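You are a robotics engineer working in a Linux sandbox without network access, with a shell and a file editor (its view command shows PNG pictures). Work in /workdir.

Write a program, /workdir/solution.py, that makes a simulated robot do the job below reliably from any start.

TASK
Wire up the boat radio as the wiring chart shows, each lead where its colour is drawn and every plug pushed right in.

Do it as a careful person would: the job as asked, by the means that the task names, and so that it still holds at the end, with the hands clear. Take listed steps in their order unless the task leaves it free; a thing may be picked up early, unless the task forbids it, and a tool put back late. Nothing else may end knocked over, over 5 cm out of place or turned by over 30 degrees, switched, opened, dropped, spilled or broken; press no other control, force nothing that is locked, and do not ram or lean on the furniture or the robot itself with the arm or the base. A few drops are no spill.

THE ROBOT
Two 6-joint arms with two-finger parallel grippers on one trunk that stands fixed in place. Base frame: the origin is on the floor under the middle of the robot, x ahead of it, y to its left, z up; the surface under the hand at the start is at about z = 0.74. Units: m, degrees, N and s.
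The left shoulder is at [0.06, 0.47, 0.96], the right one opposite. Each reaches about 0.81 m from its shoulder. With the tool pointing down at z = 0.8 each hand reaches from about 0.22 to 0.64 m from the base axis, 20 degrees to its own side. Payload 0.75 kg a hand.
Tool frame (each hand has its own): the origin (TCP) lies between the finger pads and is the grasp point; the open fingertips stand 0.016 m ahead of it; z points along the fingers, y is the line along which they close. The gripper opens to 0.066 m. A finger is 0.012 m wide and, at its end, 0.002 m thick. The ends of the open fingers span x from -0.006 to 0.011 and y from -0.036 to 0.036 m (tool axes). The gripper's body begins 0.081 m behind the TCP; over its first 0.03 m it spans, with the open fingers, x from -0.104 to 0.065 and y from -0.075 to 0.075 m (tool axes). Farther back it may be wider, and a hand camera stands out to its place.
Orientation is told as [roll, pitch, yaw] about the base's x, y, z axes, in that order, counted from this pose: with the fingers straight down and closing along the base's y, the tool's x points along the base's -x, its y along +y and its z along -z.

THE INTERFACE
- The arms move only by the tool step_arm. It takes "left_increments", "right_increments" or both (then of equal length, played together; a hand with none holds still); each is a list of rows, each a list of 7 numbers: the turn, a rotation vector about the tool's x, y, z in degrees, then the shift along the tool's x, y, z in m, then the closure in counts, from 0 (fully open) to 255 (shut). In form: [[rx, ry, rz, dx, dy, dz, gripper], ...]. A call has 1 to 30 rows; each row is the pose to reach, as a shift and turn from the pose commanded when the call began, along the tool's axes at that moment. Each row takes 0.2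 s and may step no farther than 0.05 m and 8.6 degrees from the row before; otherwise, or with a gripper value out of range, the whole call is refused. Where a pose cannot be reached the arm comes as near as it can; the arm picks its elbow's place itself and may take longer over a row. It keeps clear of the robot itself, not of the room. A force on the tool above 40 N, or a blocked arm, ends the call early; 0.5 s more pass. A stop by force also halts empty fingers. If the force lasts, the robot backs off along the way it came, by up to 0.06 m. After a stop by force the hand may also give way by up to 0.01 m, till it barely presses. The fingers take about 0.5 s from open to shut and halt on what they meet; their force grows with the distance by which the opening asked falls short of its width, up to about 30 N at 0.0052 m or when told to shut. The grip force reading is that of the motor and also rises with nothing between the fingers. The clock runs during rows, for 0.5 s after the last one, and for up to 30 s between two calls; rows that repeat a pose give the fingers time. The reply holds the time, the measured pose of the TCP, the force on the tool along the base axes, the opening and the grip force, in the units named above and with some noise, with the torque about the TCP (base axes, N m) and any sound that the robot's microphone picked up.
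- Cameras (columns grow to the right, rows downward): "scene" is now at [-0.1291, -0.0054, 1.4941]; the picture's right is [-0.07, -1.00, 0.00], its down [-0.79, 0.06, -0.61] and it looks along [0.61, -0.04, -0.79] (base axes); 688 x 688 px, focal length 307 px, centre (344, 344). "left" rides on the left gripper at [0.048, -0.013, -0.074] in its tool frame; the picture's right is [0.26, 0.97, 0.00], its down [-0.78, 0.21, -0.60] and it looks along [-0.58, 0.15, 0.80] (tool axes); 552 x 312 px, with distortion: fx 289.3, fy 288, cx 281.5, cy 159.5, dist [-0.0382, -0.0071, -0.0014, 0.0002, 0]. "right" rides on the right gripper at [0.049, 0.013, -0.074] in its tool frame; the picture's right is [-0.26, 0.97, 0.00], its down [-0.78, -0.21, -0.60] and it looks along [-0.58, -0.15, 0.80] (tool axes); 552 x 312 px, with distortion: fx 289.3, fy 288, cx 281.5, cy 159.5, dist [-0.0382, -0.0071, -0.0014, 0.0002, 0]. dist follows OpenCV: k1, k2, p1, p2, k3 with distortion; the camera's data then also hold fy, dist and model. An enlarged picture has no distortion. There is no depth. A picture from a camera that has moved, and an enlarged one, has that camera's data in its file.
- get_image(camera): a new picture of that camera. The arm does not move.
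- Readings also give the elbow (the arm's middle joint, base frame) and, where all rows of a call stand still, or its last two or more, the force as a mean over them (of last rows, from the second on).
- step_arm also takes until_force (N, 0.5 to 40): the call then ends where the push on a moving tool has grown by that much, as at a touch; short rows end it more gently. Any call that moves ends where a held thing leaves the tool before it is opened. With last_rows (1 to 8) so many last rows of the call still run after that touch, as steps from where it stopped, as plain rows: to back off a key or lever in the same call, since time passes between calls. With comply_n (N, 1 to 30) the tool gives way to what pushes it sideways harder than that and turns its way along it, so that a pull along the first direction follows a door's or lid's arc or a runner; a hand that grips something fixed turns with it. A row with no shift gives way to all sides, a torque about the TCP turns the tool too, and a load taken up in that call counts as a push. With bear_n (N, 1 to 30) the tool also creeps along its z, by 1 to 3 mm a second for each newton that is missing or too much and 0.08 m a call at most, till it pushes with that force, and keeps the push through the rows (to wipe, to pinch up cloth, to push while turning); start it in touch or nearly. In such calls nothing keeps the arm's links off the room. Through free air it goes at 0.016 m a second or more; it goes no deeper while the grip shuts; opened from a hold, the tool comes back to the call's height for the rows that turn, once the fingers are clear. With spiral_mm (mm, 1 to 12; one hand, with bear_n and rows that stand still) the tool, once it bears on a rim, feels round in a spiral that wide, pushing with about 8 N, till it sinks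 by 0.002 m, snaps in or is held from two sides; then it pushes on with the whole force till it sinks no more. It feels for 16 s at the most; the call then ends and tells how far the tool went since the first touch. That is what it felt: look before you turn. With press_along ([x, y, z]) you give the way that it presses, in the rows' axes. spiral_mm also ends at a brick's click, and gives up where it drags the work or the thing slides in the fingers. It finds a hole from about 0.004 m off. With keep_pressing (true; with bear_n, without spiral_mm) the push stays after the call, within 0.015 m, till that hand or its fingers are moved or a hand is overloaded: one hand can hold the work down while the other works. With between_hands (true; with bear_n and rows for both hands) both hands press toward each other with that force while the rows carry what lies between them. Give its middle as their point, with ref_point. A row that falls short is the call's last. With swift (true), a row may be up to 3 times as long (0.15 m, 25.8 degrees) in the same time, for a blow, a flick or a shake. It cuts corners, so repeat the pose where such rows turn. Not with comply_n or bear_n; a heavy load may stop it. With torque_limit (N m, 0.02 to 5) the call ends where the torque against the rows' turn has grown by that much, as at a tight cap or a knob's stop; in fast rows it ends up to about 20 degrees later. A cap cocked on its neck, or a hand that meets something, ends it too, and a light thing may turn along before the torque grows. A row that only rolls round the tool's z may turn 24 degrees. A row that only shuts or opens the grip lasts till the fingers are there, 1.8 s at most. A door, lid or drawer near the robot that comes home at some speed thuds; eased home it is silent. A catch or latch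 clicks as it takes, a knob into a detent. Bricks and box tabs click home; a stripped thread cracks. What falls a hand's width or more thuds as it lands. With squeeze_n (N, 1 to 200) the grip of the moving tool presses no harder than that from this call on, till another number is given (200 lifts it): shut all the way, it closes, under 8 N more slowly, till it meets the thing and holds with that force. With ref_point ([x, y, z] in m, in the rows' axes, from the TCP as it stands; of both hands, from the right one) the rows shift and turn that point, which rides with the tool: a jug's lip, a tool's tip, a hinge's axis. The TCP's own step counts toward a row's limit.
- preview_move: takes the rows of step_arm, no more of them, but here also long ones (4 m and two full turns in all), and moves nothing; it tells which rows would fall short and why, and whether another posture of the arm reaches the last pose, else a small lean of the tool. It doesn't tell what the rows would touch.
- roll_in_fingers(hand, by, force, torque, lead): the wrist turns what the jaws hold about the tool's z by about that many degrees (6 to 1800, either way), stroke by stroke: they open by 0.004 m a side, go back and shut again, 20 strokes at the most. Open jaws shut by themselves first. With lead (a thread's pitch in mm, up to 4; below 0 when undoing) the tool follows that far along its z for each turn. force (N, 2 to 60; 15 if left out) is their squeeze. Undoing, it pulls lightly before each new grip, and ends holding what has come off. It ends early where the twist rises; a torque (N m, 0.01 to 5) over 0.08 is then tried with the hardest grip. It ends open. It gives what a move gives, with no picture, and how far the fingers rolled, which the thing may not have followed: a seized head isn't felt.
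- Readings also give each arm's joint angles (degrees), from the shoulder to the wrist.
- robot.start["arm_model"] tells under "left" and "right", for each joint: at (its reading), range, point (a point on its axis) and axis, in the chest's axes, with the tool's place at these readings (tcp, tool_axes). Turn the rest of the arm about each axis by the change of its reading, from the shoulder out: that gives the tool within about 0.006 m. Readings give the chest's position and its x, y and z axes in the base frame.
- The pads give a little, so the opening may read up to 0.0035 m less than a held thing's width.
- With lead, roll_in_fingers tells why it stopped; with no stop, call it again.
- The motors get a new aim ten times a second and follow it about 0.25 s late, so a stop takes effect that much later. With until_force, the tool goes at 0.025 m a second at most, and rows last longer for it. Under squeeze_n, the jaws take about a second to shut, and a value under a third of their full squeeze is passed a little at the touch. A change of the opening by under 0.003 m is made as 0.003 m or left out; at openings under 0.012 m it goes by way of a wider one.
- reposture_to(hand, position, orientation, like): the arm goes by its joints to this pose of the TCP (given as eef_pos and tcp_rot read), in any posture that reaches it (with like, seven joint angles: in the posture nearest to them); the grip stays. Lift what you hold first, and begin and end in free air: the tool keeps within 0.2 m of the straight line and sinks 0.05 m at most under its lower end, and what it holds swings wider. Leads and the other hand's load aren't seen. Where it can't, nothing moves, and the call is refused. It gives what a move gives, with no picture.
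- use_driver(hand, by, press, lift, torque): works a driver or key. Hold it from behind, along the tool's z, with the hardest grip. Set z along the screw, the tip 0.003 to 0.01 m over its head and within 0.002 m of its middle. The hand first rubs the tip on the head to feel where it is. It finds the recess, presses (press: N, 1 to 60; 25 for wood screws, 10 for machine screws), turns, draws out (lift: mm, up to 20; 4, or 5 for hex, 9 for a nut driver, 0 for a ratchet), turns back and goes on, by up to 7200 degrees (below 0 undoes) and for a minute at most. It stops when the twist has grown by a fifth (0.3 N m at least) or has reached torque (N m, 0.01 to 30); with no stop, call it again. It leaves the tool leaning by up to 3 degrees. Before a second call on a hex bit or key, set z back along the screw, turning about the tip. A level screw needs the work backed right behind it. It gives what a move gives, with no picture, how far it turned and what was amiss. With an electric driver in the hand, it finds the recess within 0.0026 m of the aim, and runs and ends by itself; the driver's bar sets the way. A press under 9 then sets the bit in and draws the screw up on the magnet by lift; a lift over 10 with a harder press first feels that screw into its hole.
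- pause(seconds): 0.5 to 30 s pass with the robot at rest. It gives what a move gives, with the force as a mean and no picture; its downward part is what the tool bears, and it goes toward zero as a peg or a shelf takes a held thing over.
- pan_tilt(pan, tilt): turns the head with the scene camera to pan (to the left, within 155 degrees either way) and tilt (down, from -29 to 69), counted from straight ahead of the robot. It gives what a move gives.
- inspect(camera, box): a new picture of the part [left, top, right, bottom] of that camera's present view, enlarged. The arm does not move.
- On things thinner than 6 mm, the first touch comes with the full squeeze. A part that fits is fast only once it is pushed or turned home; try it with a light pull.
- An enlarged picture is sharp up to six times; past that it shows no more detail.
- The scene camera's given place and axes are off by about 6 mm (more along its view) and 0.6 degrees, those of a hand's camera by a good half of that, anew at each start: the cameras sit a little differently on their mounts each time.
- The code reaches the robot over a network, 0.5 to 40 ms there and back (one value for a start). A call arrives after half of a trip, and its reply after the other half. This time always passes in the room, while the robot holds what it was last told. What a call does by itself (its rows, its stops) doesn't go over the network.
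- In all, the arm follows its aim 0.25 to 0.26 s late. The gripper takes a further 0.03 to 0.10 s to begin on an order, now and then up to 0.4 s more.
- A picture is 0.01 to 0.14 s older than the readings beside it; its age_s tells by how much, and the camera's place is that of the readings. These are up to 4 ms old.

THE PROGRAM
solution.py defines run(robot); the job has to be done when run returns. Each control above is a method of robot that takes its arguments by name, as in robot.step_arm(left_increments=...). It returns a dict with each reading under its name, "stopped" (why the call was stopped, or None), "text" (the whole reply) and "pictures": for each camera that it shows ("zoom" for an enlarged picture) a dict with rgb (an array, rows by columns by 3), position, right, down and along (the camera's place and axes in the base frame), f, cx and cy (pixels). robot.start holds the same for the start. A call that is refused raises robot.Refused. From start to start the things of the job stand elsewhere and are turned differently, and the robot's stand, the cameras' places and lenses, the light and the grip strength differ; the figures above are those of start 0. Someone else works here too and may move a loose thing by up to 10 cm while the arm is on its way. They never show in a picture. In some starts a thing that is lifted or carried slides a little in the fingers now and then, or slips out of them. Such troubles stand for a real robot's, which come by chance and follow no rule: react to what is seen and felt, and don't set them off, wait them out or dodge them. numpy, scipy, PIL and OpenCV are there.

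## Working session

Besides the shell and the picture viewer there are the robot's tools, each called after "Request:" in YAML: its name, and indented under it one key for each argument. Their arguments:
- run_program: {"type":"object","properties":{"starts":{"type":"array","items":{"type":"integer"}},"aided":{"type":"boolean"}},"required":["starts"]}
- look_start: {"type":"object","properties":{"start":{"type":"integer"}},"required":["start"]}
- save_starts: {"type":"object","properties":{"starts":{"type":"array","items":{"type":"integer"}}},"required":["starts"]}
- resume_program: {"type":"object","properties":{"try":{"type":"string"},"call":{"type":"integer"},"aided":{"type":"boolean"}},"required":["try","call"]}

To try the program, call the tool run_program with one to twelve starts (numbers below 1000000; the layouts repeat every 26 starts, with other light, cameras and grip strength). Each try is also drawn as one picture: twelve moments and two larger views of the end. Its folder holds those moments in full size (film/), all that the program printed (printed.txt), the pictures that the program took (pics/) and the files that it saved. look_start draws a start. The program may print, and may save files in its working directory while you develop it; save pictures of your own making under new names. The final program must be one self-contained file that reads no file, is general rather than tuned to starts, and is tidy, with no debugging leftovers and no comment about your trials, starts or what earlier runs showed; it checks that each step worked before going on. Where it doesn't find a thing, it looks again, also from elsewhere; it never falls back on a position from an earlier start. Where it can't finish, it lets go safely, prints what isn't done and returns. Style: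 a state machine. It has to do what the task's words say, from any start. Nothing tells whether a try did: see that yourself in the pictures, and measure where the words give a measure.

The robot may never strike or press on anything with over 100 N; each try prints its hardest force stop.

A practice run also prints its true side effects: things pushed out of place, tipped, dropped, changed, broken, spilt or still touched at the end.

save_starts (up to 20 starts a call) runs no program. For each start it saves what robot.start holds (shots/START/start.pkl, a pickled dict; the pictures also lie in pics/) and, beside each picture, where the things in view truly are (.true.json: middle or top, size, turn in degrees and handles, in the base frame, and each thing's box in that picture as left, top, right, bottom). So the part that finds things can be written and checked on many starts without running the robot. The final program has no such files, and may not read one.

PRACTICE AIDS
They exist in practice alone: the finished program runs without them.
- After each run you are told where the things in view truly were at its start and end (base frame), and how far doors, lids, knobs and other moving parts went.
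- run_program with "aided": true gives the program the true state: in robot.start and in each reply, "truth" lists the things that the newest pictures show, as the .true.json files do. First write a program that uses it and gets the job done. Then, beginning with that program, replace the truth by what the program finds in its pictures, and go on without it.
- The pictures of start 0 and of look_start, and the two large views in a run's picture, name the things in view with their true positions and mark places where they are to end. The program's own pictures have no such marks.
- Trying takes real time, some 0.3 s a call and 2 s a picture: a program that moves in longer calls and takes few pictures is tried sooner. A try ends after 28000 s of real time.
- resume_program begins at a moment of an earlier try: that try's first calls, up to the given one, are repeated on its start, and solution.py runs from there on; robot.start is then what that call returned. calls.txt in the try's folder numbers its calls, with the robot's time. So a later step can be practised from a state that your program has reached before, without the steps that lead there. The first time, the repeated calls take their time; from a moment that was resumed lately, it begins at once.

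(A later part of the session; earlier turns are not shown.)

```bash
cd /workdir && cat src/c_panel.py src/d_plug.py
```

```text
# ---------------------------------------------------------------- the devices' fronts

def plane_grid(frame, along, up, step):
    """Points of a vertical plane, laid out as the robot sees them: columns run toward its right."""
    ys, zs = np.meshgrid(np.arange(along[1], along[0], -step), np.arange(up[1], up[0], -step))
    return frame.apply(np.stack([np.zeros_like(ys), ys, zs], -1))


def disc(outer, inner=0.0):
    size = int(np.ceil(outer))
    radius = np.hypot(*np.mgrid[-size:size + 1, -size:size + 1])
    kernel = ((radius <= outer) & (radius >= inner)).astype(np.float32)
    return kernel / kernel.sum()


def peak_offset(scores, x, y):
    """Where a peak lies between the samples."""
    def vertex(a, b, c):
        return 0.5 * (a - c) / min(a - 2 * b + c, -1e-9)
    return np.array([x + vertex(*scores[y, x - 1:x + 2]), y + vertex(*scores[y - 1:y + 2, x])])


def detail(image):
    """Print and rings with shading and colour cast taken out."""
    grey = np.sqrt(cv2.cvtColor(image, cv2.COLOR_RGB2GRAY).astype(np.float32) + 5)
    return cv2.GaussianBlur(grey, (0, 0), 1.5) - cv2.GaussianBlur(grey, (0, 0), 6)


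def find_rings(views, frame, depth):
    """Rays of the scene camera to dark holes in even, grey rings, best first."""
    step = 0.00075
    grid = plane_grid(frame, (-0.62, 0.55), (-depth, depth), step)
    image, seen = mosaic(views, grid)
    grey = cv2.cvtColor(image, cv2.COLOR_RGB2GRAY).astype(np.float32)
    band = disc(0.0078 / step, 0.0048 / step)
    ring = cv2.filter2D(grey, -1, band)
    spread = np.sqrt(np.maximum(cv2.filter2D(grey * grey, -1, band) - ring * ring, 0))
    hole = cv2.filter2D(grey, -1, disc(0.0024 / step))
    inner = cv2.erode(seen.astype(np.uint8), np.ones((25, 25)), borderValue=0)
    score = (ring - hole - 1.5 * spread) / (ring + 20) * inner
    peaks = np.argwhere((score == cv2.dilate(score, np.ones((21, 21)))) & (score > 0.15))
    peaks = sorted(peaks, key=lambda yx: -score[tuple(yx)])[:30]
    contrast = cv2.filter2D(grey, -1, disc(0.0065 / step, 0.0035 / step)) - cv2.filter2D(grey, -1, disc(0.0032 / step))
    points = []
    for y, x in peaks:
        dy, dx = np.unravel_index(contrast[y - 2:y + 3, x - 2:x + 3].argmax(), (5, 5))
        u, v = peak_offset(contrast, x + dx - 2, y + dy - 2)
        points.append(grid[0, 0] - step * (u * frame.R[:, 1] + v * UP))
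    return np.array(points).reshape(-1, 3) - views[0].pose.p


def find_socket_row(views, frame, depth):
    """The row's frame (x into the sockets, y to the left) and the sockets' places, left to right."""
    origin = views[0].pose.p
    spots = meet_plane(origin, find_rings(views, frame, depth), SOCKET_Z * UP, UP)
    row = []
    for a, b in itertools.combinations(spots, 2):
        along = (b - a) / np.linalg.norm(b - a)
        if abs(along[1]) > 0.85 and np.linalg.norm(b - a) > 0.2:
            near = spots[np.abs((spots - a) @ np.cross(UP, along)) < 0.004]
            row = near if len(near) > len(row) else row
    if len(row) < SOCKETS:
        raise Trouble(f"only {len(row)} sockets are in sight")
    row = row[:SOCKETS]
    slope, x = np.polyfit(row[:, 1], row[:, 0], 1)
    return Pose([x, 0, SOCKET_Z], heading(-np.degrees(np.arctan(slope)))), row[np.argsort(-row[:, 1])]


class Panel:
    """The fronts of the devices as the scene camera saw them, used as a calibration target.

    The print on the fronts is found again in the hands' pictures. One fit to all those sightings
    gives the joints' zero errors, the errors of the three cameras and the true place of the row.
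    """

    STEP = 0.0005
    PRIOR = np.r_[0.004, 0.004, 0.008, 0.5, 0.5, 0.5, 0.05, 5.0,
                  np.tile(np.r_[0.7, 0.7, 0.9, 2.5, 2.5, 2.5, MOUNT_DOUBT], 2)]

    def __init__(self, views, frame, sockets, arms):
        self.arms, self.eye, self.seen_frame = arms, views[0].given, frame
        along = frame.local(sockets)[:, 1]
        grid = plane_grid(frame, (along.min() - 0.07, along.max() + 0.07), (-0.04, 0.09), self.STEP)
        self.detail = detail(mosaic(views, grid)[0])
        self.rays, self.socket_rays = self.eye.local(grid), self.eye.local(sockets)
        self.marks = self.choose_marks(frame.local(grid), along)
        self.sightings = []
        self.adopt(np.r_[np.zeros(14), arms["left"].mount_error, np.zeros(6), arms["right"].mount_error])

    def choose_marks(self, local, along):
        """Pixels of the rings and of well-defined bits of print above them."""
        beside = np.abs(local[0, :, 1][:, None] - along)
        level = int(np.abs(local[:, 0, 2]).argmin())
        marks = [(int(u), level, 24, 24) for u in beside.argmin(0)]
        height = local[:, 0, 2][:, None]
        allowed = (beside.min(1) < 0.022) & (height > 0.017) & (height < 0.072)
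        corners = cv2.goodFeaturesToTrack(self.detail, 70, 0.06, 26, mask=allowed.astype(np.uint8), blockSize=21)
        return marks + [(int(u), int(v), 20, 14) for u, v in corners[:, 0]]

    def geometry(self, errors):
        frame = Pose(self.seen_frame.p + [errors[6], 0, 0], heading(errors[7]) @ self.seen_frame.R)
        return self.eye.nudged(errors[:6]), frame

    def place(self, rays, errors):
        eye, frame = self.geometry(errors)
        return meet_plane(eye.p, rays @ eye.R.T, frame.p, frame.R[:, 0])

    def arm_errors(self, errors, side):
        first = 8 if side == "left" else 20
        return errors[first:first + 6], errors[first + 6:first + 12]

    def adopt(self, errors):
        self.errors = errors
        self.frame = self.geometry(errors)[1]
        self.sockets = self.place(self.socket_rays, errors)
        self.grid = self.place(self.rays, errors)
        for side, arm in self.arms.items():
            arm.offset, arm.mount_error = self.arm_errors(errors, side)

    def match(self, view, reach, quality, together=False):
        """Marks found within `reach` of where they should be: their indices and their pixels."""
        reach = int(reach / self.STEP)
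        image, seen = view.sample(self.grid)
        seen &= np.linalg.norm(self.grid - view.pose.p, axis=-1) < 0.36
        flat = np.pad(detail(image) * cv2.erode(seen.astype(np.uint8), np.ones((9, 9))), reach + 30)
        scores = {}
        for i, (u, v, w, h) in enumerate(self.marks):
            if seen[v, u]:
                window = flat[v + 30 - h:v + 31 + h + 2 * reach, u + 30 - w:u + 31 + w + 2 * reach]
                scores[i] = cv2.matchTemplate(window, self.detail[v - h:v + h + 1, u - w:u + w + 1],
                                              cv2.TM_CCOEFF_NORMED)
        if together and scores:
            votes = sum(np.clip(cv2.dilate(s, np.ones((21, 21))) - 0.55, 0, None) ** 2 for s in scores.values())
            y, x = np.unravel_index(cv2.GaussianBlur(votes, (0, 0), 4).argmax(), votes.shape)
            rows, columns = np.indices(votes.shape)
            scores = {i: s * (np.hypot(rows - y, columns - x) < 20) for i, s in scores.items()}
        found, points = [], []
        for i, score in scores.items():
            _, best, _, (x, y) = cv2.minMaxLoc(score)
            if best > quality and 0 < x < 2 * reach and 0 < y < 2 * reach:
                u, v = (self.marks[i][:2] + peak_offset(score, x, y) - reach).astype(np.float32)
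                found.append(i)
                points.append([cv2.getRectSubPix(self.grid[..., k].astype(np.float32), (1, 1), (u, v))[0, 0]
                               for k in range(3)])
        return found, view.project(np.array(points).reshape(-1, 3))

    def mark_rays(self, indices):
        return np.array([self.rays[self.marks[i][1], self.marks[i][0]] for i in indices])

    def locate(self, view, reach):
        """Corrects a hand's view by the print that it shows; returns the marks found and their pixels."""
        start = view.pose
        for step, (search, quality) in enumerate(((reach, 0.68), (0.005, 0.8), (0.003, 0.84))):
            found, pixels = self.match(view, search, quality, together=step == 0 and reach > 0.008)
            if not found:
                view.pose = start
                break
            points = self.place(self.mark_rays(found), self.errors)
            trust = np.repeat([reach / 2, reach * 80], 3)
            fit = least_squares(lambda x: np.r_[(view.project(points, start.nudged(x * trust)) - pixels).ravel(), 0.5 * x],
                                np.zeros(6), loss="soft_l1", f_scale=1.0 if step == 0 else 0.5, max_nfev=25)
            view.pose = start.nudged(fit.x * trust)
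            good = np.linalg.norm(view.project(points) - pixels, axis=1) < 1.2
            found, pixels = [i for i, ok in zip(found, good) if ok], pixels[good]
        return found, pixels

    def add(self, arm, view, reach):
        """Takes a hand's picture into the calibration; tells whether it showed enough."""
        found, pixels = self.locate(view, reach)
        if len(found) < 4:
            return False
        self.sightings.append((arm, view, self.mark_rays(found), pixels))
        fit = least_squares(self.misfit, self.errors / self.PRIOR, loss="soft_l1", f_scale=2.0, max_nfev=12)
        self.adopt(fit.x * self.PRIOR)
        return True

    def misses(self, errors):
        return [view.project(self.place(rays, errors), arm.camera_at(view.reading, *self.arm_errors(errors, arm.side)))
                - pixels for arm, view, rays, pixels in self.sightings]

    def misfit(self, scaled):
        errors = scaled * self.PRIOR
        heights = (self.place(self.socket_rays, errors)[:, 2] - SOCKET_Z) / 0.0005
        fingers = [arm.finger_misses(self.arm_errors(errors, side)[1]) / 0.003 for side, arm in self.arms.items()]
        return np.concatenate([miss.ravel() / 1.2 for miss in self.misses(errors)] + fingers + [heights, scaled])




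# ---------------------------------------------------------------- a plug in a picture

PLUG_HALF = np.array([0.015, 0.008, 0.008])
PLUG_ROUNDING = 0.0025
PIN_LENGTH = 0.010
PIN_TIP = PLUG_HALF[0] + PIN_LENGTH
HUES = {"red": (358, 19), "yellow": (54, 16), "green": (128, 42), "blue": (225, 30)}       # middle and half width
RIM_MIRROR = {"red": 2e-4, "green": 2e-4, "blue": 2e-4, "yellow": 1e-4, "white": 0.5e-4}   # rim that mirrors the table


def hoop(x, radius):
    angle = np.linspace(0, 2 * np.pi, 24, endpoint=False)
    return np.stack([np.full(24, x), radius * np.cos(angle), radius * np.sin(angle)], 1)


def rounded_box(half, rounding):
    height = np.linspace(-1, 1, 240)
    angle = np.arange(240) * np.pi * (3 - np.sqrt(5))
    ball = np.stack([np.sqrt(1 - height ** 2) * np.cos(angle), np.sqrt(1 - height ** 2) * np.sin(angle), height], 1)
    return ball * rounding + np.sign(ball) * (half - rounding)


BODY = rounded_box(PLUG_HALF, PLUG_ROUNDING)
SLEEVE = np.vstack([hoop(-PLUG_HALF[0], 0.005), hoop(-0.025, 0.003)])


def outline(view, plug):
    """Points of the plug (in its own frame) that lie on its outline, with their outward normals."""
    parts = [(shape, view.project(plug.apply(shape)).astype(np.float32)) for shape in (BODY, SLEEVE)]
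    points, normals = [], []
    for (shape, pixels), (_, other), count in zip(parts, parts[::-1], (72, 30)):
        hull = cv2.convexHull(pixels, returnPoints=False)[:, 0]
        hull = np.r_[hull, hull[0]]
        sides = np.diff(pixels[hull], axis=0)
        length = np.r_[0, np.cumsum(np.linalg.norm(sides, axis=1))]
        at = (np.arange(count) + 0.5) * length[-1] / count
        point = np.stack([np.interp(at, length, shape[hull, k]) for k in range(3)], 1)
        side = sides[np.searchsorted(length, at) - 1]
        cover = cv2.convexHull(other)
        free = np.array([cv2.pointPolygonTest(cover, tuple(map(float, pixel)), True) < -length[-1] / 100
                         for pixel in view.project(plug.apply(point))])
        free &= point[:, 0] > SLEEVE[:, 0].min() + 0.001
        points.append(point[free])
        normals.append((side[:, ::-1] * [1, -1] / np.linalg.norm(side, axis=1, keepdims=True))[free])
    return np.vstack(points), np.vstack(normals)


def not_hidden(hold, camera):
    """A test for which points of a held plug the camera sees past the nearer finger (all in tool axes)."""
    def shown(points):
        points = hold.apply(points)
        hidden = np.zeros(len(points), bool)
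        for y in np.sign(camera[1]) * PLUG_HALF[1] * np.array([0.97, 1.3]):
            part = np.clip((y - points[:, 1]) / (camera[1] - points[:, 1]), 0, 1)
            x, _, z = (points + (camera - points) * part[:, None]).T
            hidden |= (z < 0.018) & (x > -0.008) & (x < 0.0135 + 0.1 * np.maximum(0, -z))
        return ~hidden
    return shown


def chroma(rgb):
    """Hue and saturation as two numbers that shading does not change."""
    rgb = np.asarray(rgb, np.float32)
    share = rgb / (rgb.sum(-1, keepdims=True) + 12)
    return np.stack([(share[..., 0] - share[..., 1]) * 0.707, (share[..., 0] + share[..., 1] - 2 * share[..., 2]) * 0.408], -1)


def own_shades(view, plug, colour):
    """The palest and the deepest shade of its colour that the plug's top and rear show, or None."""
    top = [[x, y, 0.008] for x in np.linspace(-0.012, 0.012, 9) for y in np.linspace(-0.005, 0.005, 5)]
    rear = [[-0.014, y, z] for z in np.linspace(-0.005, 0.005, 5) for y in np.linspace(-0.005, 0.005, 5)]
    pixels = view.sample(plug.apply([top + rear]))[0].astype(np.float32)
    hue, saturation, value = cv2.cvtColor(pixels, cv2.COLOR_RGB2HSV)[0].T
    if colour == "white":
        own = (saturation < 0.36) & (value > 100)
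    else:
        own = (np.abs(wrap(hue - HUES[colour][0])) < HUES[colour][1]) & (saturation > 0.22) & (value > 35)
    if own.mean() < 0.2:
        return None
    ranked = pixels[0, own][np.argsort(saturation[own])]
    return np.array([np.median(part, axis=0) for part in np.array_split(ranked, 3)[::2]])


def edge_scores(view, pixels, normals, steps, shades):
    """How much each step along each normal looks like the rim of a thing of those shades."""
    stride = steps[1] - steps[0]
    span = np.r_[steps[0] - stride * np.arange(4, 0, -1), steps, steps[-1] + stride * np.arange(1, 5)]
    places = (pixels[:, None] + normals[:, None] * span[:, None]).astype(np.float32)
    profile = cv2.remap(view.rgb, places, None, cv2.INTER_LINEAR).astype(np.float32)
    count = len(steps)
    inner, outer = (np.mean([profile[:, k:k + count] for k in ks], axis=0) for ks in ((1, 2, 3), (5, 6, 7)))
    slope = np.linalg.norm(np.sqrt(profile[:, 3:3 + count]) - np.sqrt(profile[:, 5:5 + count]), axis=-1)
    pale, deep = chroma(shades)

    def likeness(rgb):
        apart = chroma(rgb) - pale
        part = np.clip(apart @ (deep - pale) / (np.sum((deep - pale) ** 2) + 1e-6), 0, 1)
        apart = np.linalg.norm(apart - part[..., None] * (deep - pale), axis=-1) / 0.09
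        return np.clip(rgb.sum(-1) / (0.3 * shades.sum(1).min()), 0, 1) ** 2 / (1 + apart ** 4)

    score = likeness(inner) * (1.25 - likeness(outer)) * np.tanh(slope / 1.2) / 1.25
    return score * view.holds(places[:, 4:-4]), slope


def common_shift(score, normals, blur):
    """For each outline point, the step along its normal under the best shift of the whole outline."""
    count = score.shape[1] // 2
    spread = cv2.GaussianBlur(score, (0, 1), blur, sigmaY=1e-3)
    shifts = np.mgrid[-count:count + 1, -count:count + 1].reshape(2, -1).T
    shifts = shifts[np.linalg.norm(shifts, axis=1) <= count]
    steps = np.round(shifts @ normals.T).astype(int) + count
    return steps[spread[np.arange(len(score)), steps].sum(1).argmax()]


def fit_plug(view, colour, guess, doubt, reach, shown=None):
    """The plug's pose that best fits its outline, and the share of the outline that was found.

    `doubt` is how far the guess may be off along and about the plug's axes, `reach` how far from the
    guessed outline to look, and `shown` tells which points of the plug the fingers do not hide.
    """
    doubt = np.asarray(doubt, float)
    scale = view.focal[0] / np.linalg.norm(guess.p - view.pose.p)
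    stride = max(0.6, 0.0002 * scale)
    x, share = np.zeros(6), 0.0
    for stage, search in enumerate(np.minimum(reach, (reach, max(reach / 2, 0.002), 0.002, 0.0015, 0.001))):
        plug = guess.nudged(x * doubt)
        points, normals = outline(view, plug)
        if shown is not None:
            points, normals = points[shown(points)], normals[shown(points)]
        pixels = view.project(plug.apply(points))
        count = int(max(search * scale / stride, 4))
        steps = np.arange(-count, count + 1) * stride
        shades = own_shades(view, plug, colour)
        if shades is None:
            return guess, 0.0
        score, slope = edge_scores(view, pixels, normals, steps, shades)
        crest = np.zeros(score.shape, bool)
        crest[:, 1:-1] = (slope[:, 1:-1] >= slope[:, :-2]) & (slope[:, 1:-1] > slope[:, 2:])
        score = cv2.dilate(score, np.ones((1, 3))) * crest
        rows = np.arange(len(score))
        expected = common_shift(score, normals, 0.0008 * scale / stride) if stage == 0 else count
        near = 1 / (1 + ((np.arange(len(steps)) - np.c_[expected]) * stride / (0.002 * scale)) ** 2)
        best = np.clip((score * near).argmax(1), 1, len(steps) - 2)
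        before, here, after = (slope[rows, best + k] for k in (-1, 0, 1))
        offset = steps[best] + stride * np.clip(0.5 * (before - after) / np.minimum(before - 2 * here + after, -1e-6), -1, 1)
        weight = score[rows, best] * (score[rows, best] > 0.08)
        rim = (pixels * normals).sum(1) + offset + RIM_MIRROR[colour] * scale
        noise = (0.0006 if stage < 2 else 0.0003) * scale

        def misses(y):
            return ((view.project(guess.nudged(y * doubt).apply(points)) * normals).sum(1) - rim) / noise

        for tolerance in (reach * scale / noise if stage == 0 else 2.0, 2.0, 1.0, 1.0):
            miss = misses(x)
            J = np.stack([(misses(x + step) - miss) / 0.01 for step in 0.01 * np.eye(6)], 1)
            W = weight / (1 + (miss / tolerance) ** 2)
            x = x - np.linalg.solve(J.T @ (J * W[:, None]) + np.eye(6), J.T @ (W * miss) + x)
        share = float(np.mean((weight > 0) & (np.abs(misses(x)) * noise < max(0.0006 * scale, 1.0))))
    return guess.nudged(x * doubt), share
```

```bash
cd /workdir && cat src/e_table.py src/f_chart.py src/dev.py
```

```text
# ---------------------------------------------------------------- the leads on the table

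COLOURS = ("yellow", "red", "green", "white", "blue")
PLUG_Z = TABLE_Z + PLUG_HALF[2]
CORD_LENGTH, CORD_RADIUS = 0.38, 0.0025
WOOD = np.array([170.0, 120.0, 70.0])
SWATCHES = (("yellow", (255, 208, 45)), ("yellow", (200, 150, 25)), ("yellow", (250, 220, 100)),
            ("red", (210, 50, 35)), ("red", (230, 85, 65)), ("green", (35, 148, 58)), ("green", (75, 150, 70)),
            ("blue", (45, 105, 215)), ("blue", (70, 110, 175)), ("white", (255, 250, 250)), ("white", (195, 175, 150)),
            (None, WOOD), (None, (215, 160, 100)), (None, (110, 70, 30)), (None, (90, 70, 50)), (None, (45, 45, 50)))


def classify(rgb, wood):
    """For each colour the index in COLOURS, or -1 for anything else; wood is the table's colour there."""
    def traits(colour):
        return np.concatenate([chroma(colour), 0.16 * np.log(np.sum(colour, -1, keepdims=True) + 20.0)], -1)
    seen = traits(np.asarray(rgb, np.float32) * (WOOD / np.maximum(wood, 10)).astype(np.float32))
    nearest = np.argmin([((seen - traits(swatch)) ** 2).sum(-1) for _, swatch in SWATCHES], axis=0)
    return np.array([COLOURS.index(name) if name else -1 for name, _ in SWATCHES])[nearest]


def cord_between(a, b):
    """Points along the likely course of a cord between two plugs."""
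    ends = [plug.apply([SLEEVE[:, 0].min(), 0, 0]) for plug in (a, b)]
    t = np.linspace(0, 1, 60)[:, None]
    for reach in np.arange(0.05, 0.26, 0.01):
        course = ((1 - t) ** 3 * ends[0] + 3 * (1 - t) ** 2 * t * (ends[0] - reach * a.R[:, 0])
                  + 3 * (1 - t) * t ** 2 * (ends[1] - reach * b.R[:, 0]) + t ** 3 * ends[1])
        if np.linalg.norm(np.diff(course, axis=0), axis=1).sum() > CORD_LENGTH:
            break
    return np.vstack([a.p, course, b.p])


class Table:
    """What the scene camera shows of the leads: a map from above, the loose plugs and the filled sockets."""

    STEP = 0.001

    def __init__(self, views, panel, wiring, seats, tried=()):
        self.views, self.frame, self.eye, self.wiring = views, panel.frame, views[0].pose.p, wiring
        first, last = panel.frame.local(panel.sockets[[0, -1]])[:, 1]
        self.corner = np.array([-0.008, first + 0.21])
        xs, ys = np.meshgrid(np.arange(self.corner[0], -0.32, -self.STEP),
                             np.arange(self.corner[1], last - 0.17, -self.STEP), indexing="ij")
        self.grid = self.frame.apply(np.stack([xs, ys, np.full_like(xs, PLUG_Z - SOCKET_Z)], -1))
        image, seen = mosaic(views, self.grid)
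        wood = np.ma.median(np.ma.array(image, mask=np.dstack([~seen] * 3))[20:260], axis=0)
        self.wood = median_filter(wood.filled(np.median(image[seen], axis=0)), (81, 1), mode="nearest")
        self.labels = np.where(seen, classify(image, self.wood), -1)
        self.masks = {colour: cv2.morphologyEx((self.labels == k).astype(np.uint8), cv2.MORPH_OPEN, np.ones((3, 3))) > 0
                      for k, colour in enumerate(COLOURS)}
        self.gaps = {k: self.gap_at(seat, wiring[k]) for k, seat in seats.items() if self.is_filled(seat, wiring[k], k in tried)}
        self.stiff = np.reshape([seats[k].apply([[x, 0, 0] for x in (-0.035, -0.025, -0.015, 0)]) for k in self.gaps], (-1, 3))
        self.begun = {wiring[k] for k in self.gaps}
        self.hanging = self.taken_by(self.begun) & (xs > -0.12)
        self.loose = []
        for colour in COLOURS:
            self.loose += [(colour, plug) for plug in self.find_plugs(colour)[:self.unseen()[colour]]]

    def unseen(self):
        """How many plugs of each colour are not accounted for."""
        return Counter(self.wiring) - Counter([self.wiring[k] for k in self.gaps] + [colour for colour, _ in self.loose])

    def add_plugs(self, other):
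        """Takes over the missing plugs that another view of the table shows."""
        for colour, plug in other.loose:
            if self.unseen()[colour] and all(np.linalg.norm(plug.p - known.p) > 0.02 for name, known in self.loose if name == colour):
                self.loose.append((colour, plug))

    def pixels(self, points):
        """Column and row of the map at which points of the room show."""
        flat = meet_plane(self.eye, np.asarray(points) - self.eye, PLUG_Z * UP, UP)
        return ((self.corner - self.frame.local(flat)[..., :2]) / self.STEP)[..., ::-1]

    def lookup(self, chart, points):
        u, v = np.moveaxis(np.round(self.pixels(points)).astype(int), -1, 0)
        return chart[np.clip(v, 0, chart.shape[0] - 1), np.clip(u, 0, chart.shape[1] - 1)]

    def best_view(self, point):
        return min(self.views, key=lambda view: np.abs(view.project(point) - np.array(view.rgb.shape[1::-1]) / 2).max())

    def silhouette(self, plug, corner, shape):
        mask = np.zeros(shape, np.uint8)
        for part in (BODY, SLEEVE, np.vstack([hoop(-0.025, 0.0025), hoop(-0.034, 0.0025)])):
            hull = cv2.convexHull(np.round((self.pixels(plug.apply(part)) - corner) * 8).astype(np.int32))
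            cv2.fillConvexPoly(mask, hull, 1, shift=3)
        return mask

    def find_plugs(self, colour):
        """The poses of the plugs of one colour that lie on the table, the surest first."""
        own = (self.labels == COLOURS.index(colour)).astype(np.float32)
        bare = (self.labels < 0).astype(np.float32)
        density = cv2.GaussianBlur(cv2.filter2D(own, -1, disc(9)), (0, 0), 2)
        peaks = np.argwhere((density == cv2.dilate(density, np.ones((15, 15)))) & (density > 0.45))
        own, bare = np.pad(own, 60), np.pad(bare, 60)
        found = []
        for v, u in sorted(peaks, key=lambda vu: -density[tuple(vu)])[:8]:
            guesses = []
            for yaw in range(0, 360, 12):
                inside = self.silhouette(Pose(self.grid[v, u], heading(yaw)), [u - 42, v - 42], (85, 85))
                around = cv2.dilate(inside, disc(5).astype(bool).astype(np.uint8)) - cv2.dilate(inside, np.ones((3, 3)))
                window = np.s_[v + 8:v + 113, u + 8:u + 113]
                score = (cv2.matchTemplate(own[window] - bare[window], np.float32(inside / inside.sum()), cv2.TM_CCORR)
                         - cv2.matchTemplate(own[window], np.float32(around / around.sum()), cv2.TM_CCORR))
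                _, best, _, (du, dv) = cv2.minMaxLoc(score)
                guesses.append((best, Pose(self.grid[v, u] - self.frame.R @ [dv - 10, du - 10, 0] * self.STEP, heading(yaw))))
            found.append(max(guesses, key=lambda guess: guess[0]))
        plugs = []
        for score, guess in sorted(found, key=lambda guess: -guess[0]):
            if score > 0.35 and all(np.linalg.norm(guess.p - other.p) > 0.015 for other in plugs):
                plug, share = fit_plug(self.best_view(guess.p), colour, guess, [0.002, 0.002, 0.0005, 2, 2, 6], 0.003)
                plug = plug if share > 0.5 else guess
                plugs.append(Pose([*plug.p[:2], PLUG_Z], heading(yaw_of(plug.R))))
        return plugs

    def is_filled(self, seat, colour, tried):
        """Whether a plug of this colour hides a socket's hole; where one was put in, cords may hide part of it."""
        hole = [[PLUG_HALF[0], y, z] for y in (-0.002, 0, 0.002) for z in (-0.002, 0, 0.002)]
        top = [[x, y, PLUG_HALF[2]] for x in np.linspace(-0.012, 0.008, 6) for y in np.linspace(-0.006, 0.006, 5)]
        view, wood, own = self.best_view(seat.p), self.wood[int(self.pixels(seat.p)[0])], COLOURS.index(colour)
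        hole, top = (classify(view.sample(seat.apply([points]))[0], wood) for points in (hole, top))
        if tried:
            return np.mean(hole >= 0) > 0.6 and np.mean(top == own) > 0.3
        return np.mean(hole == own) > 0.75 and np.mean(top == own) > 0.7

    def gap_at(self, seat, colour):
        """How far a plug looks to be out of its seat, at whichever of its ends that is more."""
        view = self.best_view(seat.p)
        plug, _ = fit_plug(view, colour, seat, [0.003, 0.0005, 0.0004, 8, 1.5, 1.5], 0.005)
        home, out, seen = (view.project(pose.apply([[0.015, 0, 0.008], [-0.015, 0, 0]]))
                           for pose in (seat, seat.ahead(-0.001), plug))
        return max(0.001 * ((seen - home) * (out - home)).sum(1) / ((out - home) ** 2).sum(1))

    def taken_by(self, colours):
        return sum((self.masks[colour] for colour in colours), np.zeros(self.labels.shape, int)) > 0

    def room(self, colour):
        """For each point of the map, how far it is from the leads of the other colours."""
        return cv2.distanceTransform(np.uint8(~self.taken_by(set(COLOURS) - {colour})), cv2.DIST_L2, 3) * self.STEP

    def lying_on(self, colour):
        """The colours of the leads that cross over this one and so cut it in two on the map."""
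        count, parts, stats, _ = cv2.connectedComponentsWithStats((self.labels == COLOURS.index(colour)).astype(np.uint8))
        beside = sum((cv2.distanceTransform((parts != k).astype(np.uint8), cv2.DIST_L2, 3) < 13).astype(int)
                     for k in range(1, count) if stats[k, cv2.CC_STAT_AREA] > 80)
        return {name for name, mask in self.masks.items() if name != colour and np.sum(mask & (beside > 1)) > 25}

    def along_cord(self, colour):
        """Poses like a lying plug's at places on a lead's cord where it is free of the other leads."""
        own = np.uint8(self.masks[colour])
        depth = cv2.distanceTransform(own, cv2.DIST_L2, 3)
        plain = (cv2.dilate(depth, np.ones((31, 31))) < 5.5) & (self.room(colour) > 0.018)
        middles = (depth == cv2.dilate(depth, np.ones((3, 3)))) & (depth > 0) & plain
        poses = []
        for v, u in np.argwhere(middles[12:-12, 12:-12]) + 12:
            near = np.argwhere(own[v - 12:v + 13, u - 12:u + 13]) - 12
            spread, axes = np.linalg.eigh(np.cov(near.T))
            if spread[1] > 30 > 6 * spread[0] and all(np.linalg.norm(self.grid[v, u] - pose.p) > 0.02 for pose in poses):
                way = self.frame.R[:, :2] @ axes[:, 1]
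                place = meet_plane(self.eye, self.grid[v, u] - self.eye, (TABLE_Z + CORD_RADIUS) * UP, UP)
                poses.append(Pose([*place[:2], PLUG_Z], heading(np.degrees(np.arctan2(way[1], way[0])))))
        return poses

    def obstruction(self, plug, along):
        """The share of the fingers' way, at this spot along a plug, that cords on the table or in the air take up."""
        low = [[along + x, side * y, z] for x in np.linspace(-0.012, 0.008, 11) for side in (-1, 1)
               for y in (0.010, 0.013, 0.016, 0.019) for z in (-0.005, 0.002, 0.010)]
        high = [[along + x, y, z] for x in np.linspace(-0.03, 0.01, 9) for y in np.linspace(-0.026, 0.026, 14) for z in (0.022, 0.032)]
        seated = (np.abs(plug.local(self.stiff)[:, :2] - [along - 0.012, 0]) < [0.028, 0.036]).all(1)
        beside = cv2.dilate(self.silhouette(plug, [0, 0], self.labels.shape), np.ones((5, 5))) == 0
        return float(np.mean(self.lookup(self.taken_by(COLOURS) & beside, plug.apply(low)))
                     + 1.5 * np.mean(self.lookup(self.hanging & beside, plug.apply(high))) + 0.12 * seated.sum())

    def is_pinned(self, colour, plug):
        """Whether a cord that is plugged in lies across a plug's neck, where it would hook when the plug is lifted."""
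        neck = [[x, y, 0] for x in np.arange(-0.05, -0.012, 0.002) for y in (-0.006, 0, 0.006)]
        return self.lookup(self.taken_by(self.begun - {colour}), plug.apply(neck)).sum() > 2

    def cover(self, colour, plug):
        """The share of a plug that other leads hide."""
        inside = cv2.erode(self.silhouette(plug, [0, 0], self.labels.shape), np.ones((3, 3))) > 0
        return float(np.sum(self.taken_by(set(COLOURS) - {colour}) & inside) / max(inside.sum(), 1))


# ---------------------------------------------------------------- the wiring chart

def ink_of(tint):
    """The colour of a stroke, given as shares of the paper's red, green and blue; None for black ink."""
    hue, saturation, _ = cv2.cvtColor(np.float32([[tint]]), cv2.COLOR_RGB2HSV)[0, 0]
    return min(HUES, key=lambda ink: abs(wrap(hue - HUES[ink][0]))) if saturation > 0.35 else None


def leads_across(line, darkness):
    """The leads that a line across the chart cuts, left to right; a white one is drawn as its two edges."""
    edges = np.flatnonzero(np.diff(np.r_[False, line.min(1) < darkness, False])).reshape(-1, 2)
    strokes = [(a, b, ink_of(line[(a + b - 1) // 2])) for a, b in edges if b - a < len(line) / 25]
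    inked = [(a, b) for a, b, ink in strokes if ink]
    if not inked:
        return ()
    width = np.median([b - a for a, b in inked])
    leads, edge = [], None
    for a, b, ink in strokes:
        if ink:
            leads.append(ink)
        elif edge is not None and 0.5 * width < b - edge < 1.6 * width:
            leads.append("white")
            a = None
        edge = None if ink else a
    return tuple(leads)


def read_chart(view):
    """The colour drawn at each socket, left to right, or None if the picture does not show it surely."""
    image = view.rgb.astype(np.float32)
    size = image.shape[1] // 25 | 1
    paper = cv2.blur(cv2.morphologyEx(image, cv2.MORPH_CLOSE, np.ones((1, size))), (3, 3))
    is_paper = (paper.min(-1) > 0.6 * np.percentile(image.min(-1), 97)) & (paper.min(-1) > 0.65 * paper.max(-1))
    tints = cv2.blur(np.where(is_paper[..., None], image / np.maximum(paper, 1), 1).astype(np.float32), (1, 3))
    votes = Counter()
    for slope in (-0.12, -0.06, 0.0, 0.06, 0.12):
        level = cv2.warpAffine(tints, np.float32([[1, 0, 0], [slope, 1, -slope * image.shape[1] / 2]]),
                               image.shape[1::-1], borderValue=(1, 1, 1))
        readings = (leads_across(line, darkness) for line in level[::2] for darkness in (0.72, 0.8, 0.87))
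        votes.update(leads for leads in readings if sorted(leads) == sorted(COLOURS * 2))
    for leads, count in votes.most_common(1):
        if count >= 8 and count > 0.8 * sum(votes.values()):
            return leads
    return None


# ---------------------------------------------------------------- dev harness
import pickle, time, traceback, os, io, hashlib, zlib, copy
np.set_printoptions(precision=4, suppress=True, linewidth=200)
BLOBS = '/workdir/blobs'


class Spy:
    def __init__(s, robot):
        s.robot, s.start, s.Refused = robot, robot.start, robot.Refused
        s.log = []; s.truth = robot.start.get('truth'); s.t = 0; s.notes = []; s.base = 0; s.lines = []; s.job = None; s.state = ''
    def __getattr__(s, name):
        if name.startswith('__'): raise AttributeError(name)
        def call(**k):
            r = getattr(s.robot, name)(**k)
            if r.get('truth'): s.truth = r['truth']
            s.t = r.get('time_s', s.t)
            keep = {a: b for a, b in r.items() if a not in ('pictures', 'truth')}
            s.log.append((name, k, keep))
            if r.get('stopped'): s.say('STOP', r['stopped'])
            if 'sound' in r and r['sound']: s.say('SOUND', r['sound'])
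            return r
        return call
    @property
    def n(s): return s.base + len(s.log)
    def say(s, *a):
        with open('trace.txt', 'a') as f: f.write('%4d %6.1f %s\n' % (s.n, s.t, ' '.join(map(str, a))))
    def plugs(s, col): return [t for t in (s.truth or []) if t['name'] == col + ' radio plug']
    def save(s): dump((s.log, s.notes), 'log.pkl')


class _P(pickle.Pickler):
    def persistent_id(s, o):
        if isinstance(o, Spy): return ('robot',)
        if isinstance(o, type) and globals().get(o.__name__) is o and o.__module__ == __name__: return ('class', o.__name__)
        if isinstance(o, np.ndarray) and o.nbytes > 100000:
            key = hashlib.md5(o.tobytes()).hexdigest() + str(o.shape[0])
            path = f'{BLOBS}/{key}.npy'
            if not os.path.exists(path):
                os.makedirs(BLOBS, exist_ok=True); np.save(path, o)
            return ('blob', key)
        return None

def dump(o, path):
    with open(path, 'wb') as f: _P(f, protocol=4).dump(o)

def load(path, robot=None):
    class U(pickle.Unpickler):
        def persistent_load(s, pid):
            return robot if pid[0] == 'robot' else np.load(f'{BLOBS}/{pid[1]}.npy') if pid[0] == 'blob' else globals()[pid[1]]
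    with open(path, 'rb') as f: return U(f).load()

def true_pose(t):
    return Pose(t['centre'], heading(t['yaw'] + 90))

def mm(v): return (np.asarray(v) * 1000).round(1)

def show(m):
    return (f"{m.cost:.1f} {m.colour} {m.plug.p[:2].round(3)} yaw{yaw_of(m.plug.R):.0f} {m.arm.side} lean{np.degrees(np.arccos(-m.grip.R[2,2])):.0f}{'B' if m.grip.R[1,1]<0 else ''} land{m.landing} -> "
            + (f"S{m.socket}{' RESEAT' * m.in_socket}" if m.socket is not None else f"{m.spot.p[:2].round(2)} yaw{yaw_of(m.spot.R):.0f}") + ('' if m.tail is None else f" tail{m.tail[:2].round(2)}"))

def slim(job):
    j = copy.copy(job); j.__dict__.pop('step', None)
    return j

def dev_run(robot, resume=None, stop_after=None, script=None):
    global fit_plug, print
    spy = Spy(robot); plain_fit = fit_plug; plain_print = print
    def fit(view, colour, guess, doubt, reach, shown=None):
        plug, share = plain_fit(view, colour, guess, doubt, reach, shown)
        if hasattr(view, 'tool') and spy.job.move is not None:
            job = spy.job; ts = spy.plugs(job.move.colour)
            t = min(ts, key=lambda t: np.linalg.norm(np.array(t['centre']) - plug.p)) if ts else None
            spy.notes.append(dict(kind='fit', state=spy.state, n=spy.n, view=copy.copy(view), guess=guess, doubt=doubt, reach=reach, plug=plug, share=share, truth=t,
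                                  colour=job.move.colour, hold=job.hold, side=job.move.arm.side, socket=job.move.socket, width=job.move.arm.width))
            d = guess.inverse() @ plug
            spy.say('  fit share %.2f moved' % share, mm(d.p), turn_of(d.R).round(1), 'w %.1f' % (job.move.arm.width * 1000), *(['vs truth', mm(plug.p - t['centre']), round(wrap(yaw_of(plug.R) - t['yaw'] - 90), 1), round(90 + np.degrees(np.arcsin(plug.R[2, 0])) - t['tilt'], 1)] if t else []))
        return plug, share
    fit_plug = fit
    def print(*a): spy.say('PRINT', *a); plain_print(*a) if not str(a[0]).startswith('the chart') else None
    plain_shove = Job.shove
    def shove(job, *a, **k):
        r = plain_shove(job, *a, **k); arm = job.move.arm
        spy.say('  shove %.0f N' % a[1][1], 'at', mm(job.target.local((arm.tool @ job.hold).apply([PIN_TIP, 0, 0])) - [0.015, 0, 0]), 'F', arm.force.round(0), 'w %.1f' % (arm.width * 1000))
        return r
    Job.shove = shove
    plain_locate = Panel.locate
    def locate(panel, view, reach):
        before = view.pose; r = plain_locate(panel, view, reach); job = spy.job
        if job.target is not None: spy.say('  locate', len(r[0]), 'shift', mm(job.target.local((before @ view.pose.inverse() @ job.target).p)))
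        return r
    Panel.locate = locate
    if resume:
        spy.base = resume[1]; job = load('/workdir/%s/ck_%d.pkl' % resume, spy)
    else: job = Job(spy)
    spy.job = job; count = [0]
    def step(state):
        spy.state = job.first_state = state.__name__
        if spy.state in ('survey', 'choose', 'line_up', 'enter', 'recover', 'report'): dump(slim(job), 'ck_%d.pkl' % spy.n)
        spy.say(spy.state.replace('_cord', ' CORD'), show(job.move) if spy.state.startswith('take') else '')
        t0 = time.process_time()
        try: nxt = state()
        except (Trouble, spy.Refused): raise
        except Exception: spy.say(traceback.format_exc()); raise
        if spy.state == 'choose' and time.process_time() - t0 > 6: spy.say('  SLOW choose %.1f' % (time.process_time() - t0))
        if spy.state == 'calibrate': spy.say('  frame', mm(job.panel.frame.p), round(yaw_of(job.panel.frame.R), 2), mm(job.panel.sockets[[0, 4, 9]]).tolist())
        if spy.state == 'survey':
            spy.say('  gaps', ' '.join('%d:%.1f' % (k, g * 1000) for k, g in job.table.gaps.items()), 'loose', ''.join(c[0] for c, _ in job.table.loose), 'cpu %.1f' % (time.process_time() - t0))
            if spy.truth: spy.say('  true', ' '.join('%s%.0f%s' % (t['name'][0], 505 - t['centre'][0] * 1000, '' if abs(t['tilt'] - 90) < 2 and abs(t['yaw'] + 90) < 2 else '(%.0f,%.0f)' % (t['yaw'] + 90, t['tilt'] - 90)) for t in sorted(spy.truth, key=lambda t: -t['centre'][1]) if t['name'].endswith('plug') and t['centre'][2] > 0.77))
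            spy.notes.append(dict(kind='survey', n=spy.n, truth=spy.truth, views=job.table.views))
            count[0] += 1
            if stop_after and count[0] > stop_after: dump(slim(job), 'ck_%d.pkl' % spy.n); return None
        return nxt
    job.step = step
    try: script(job, spy) if script else job.run()
    except Exception: spy.say(traceback.format_exc()); raise
    finally: spy.save()
```

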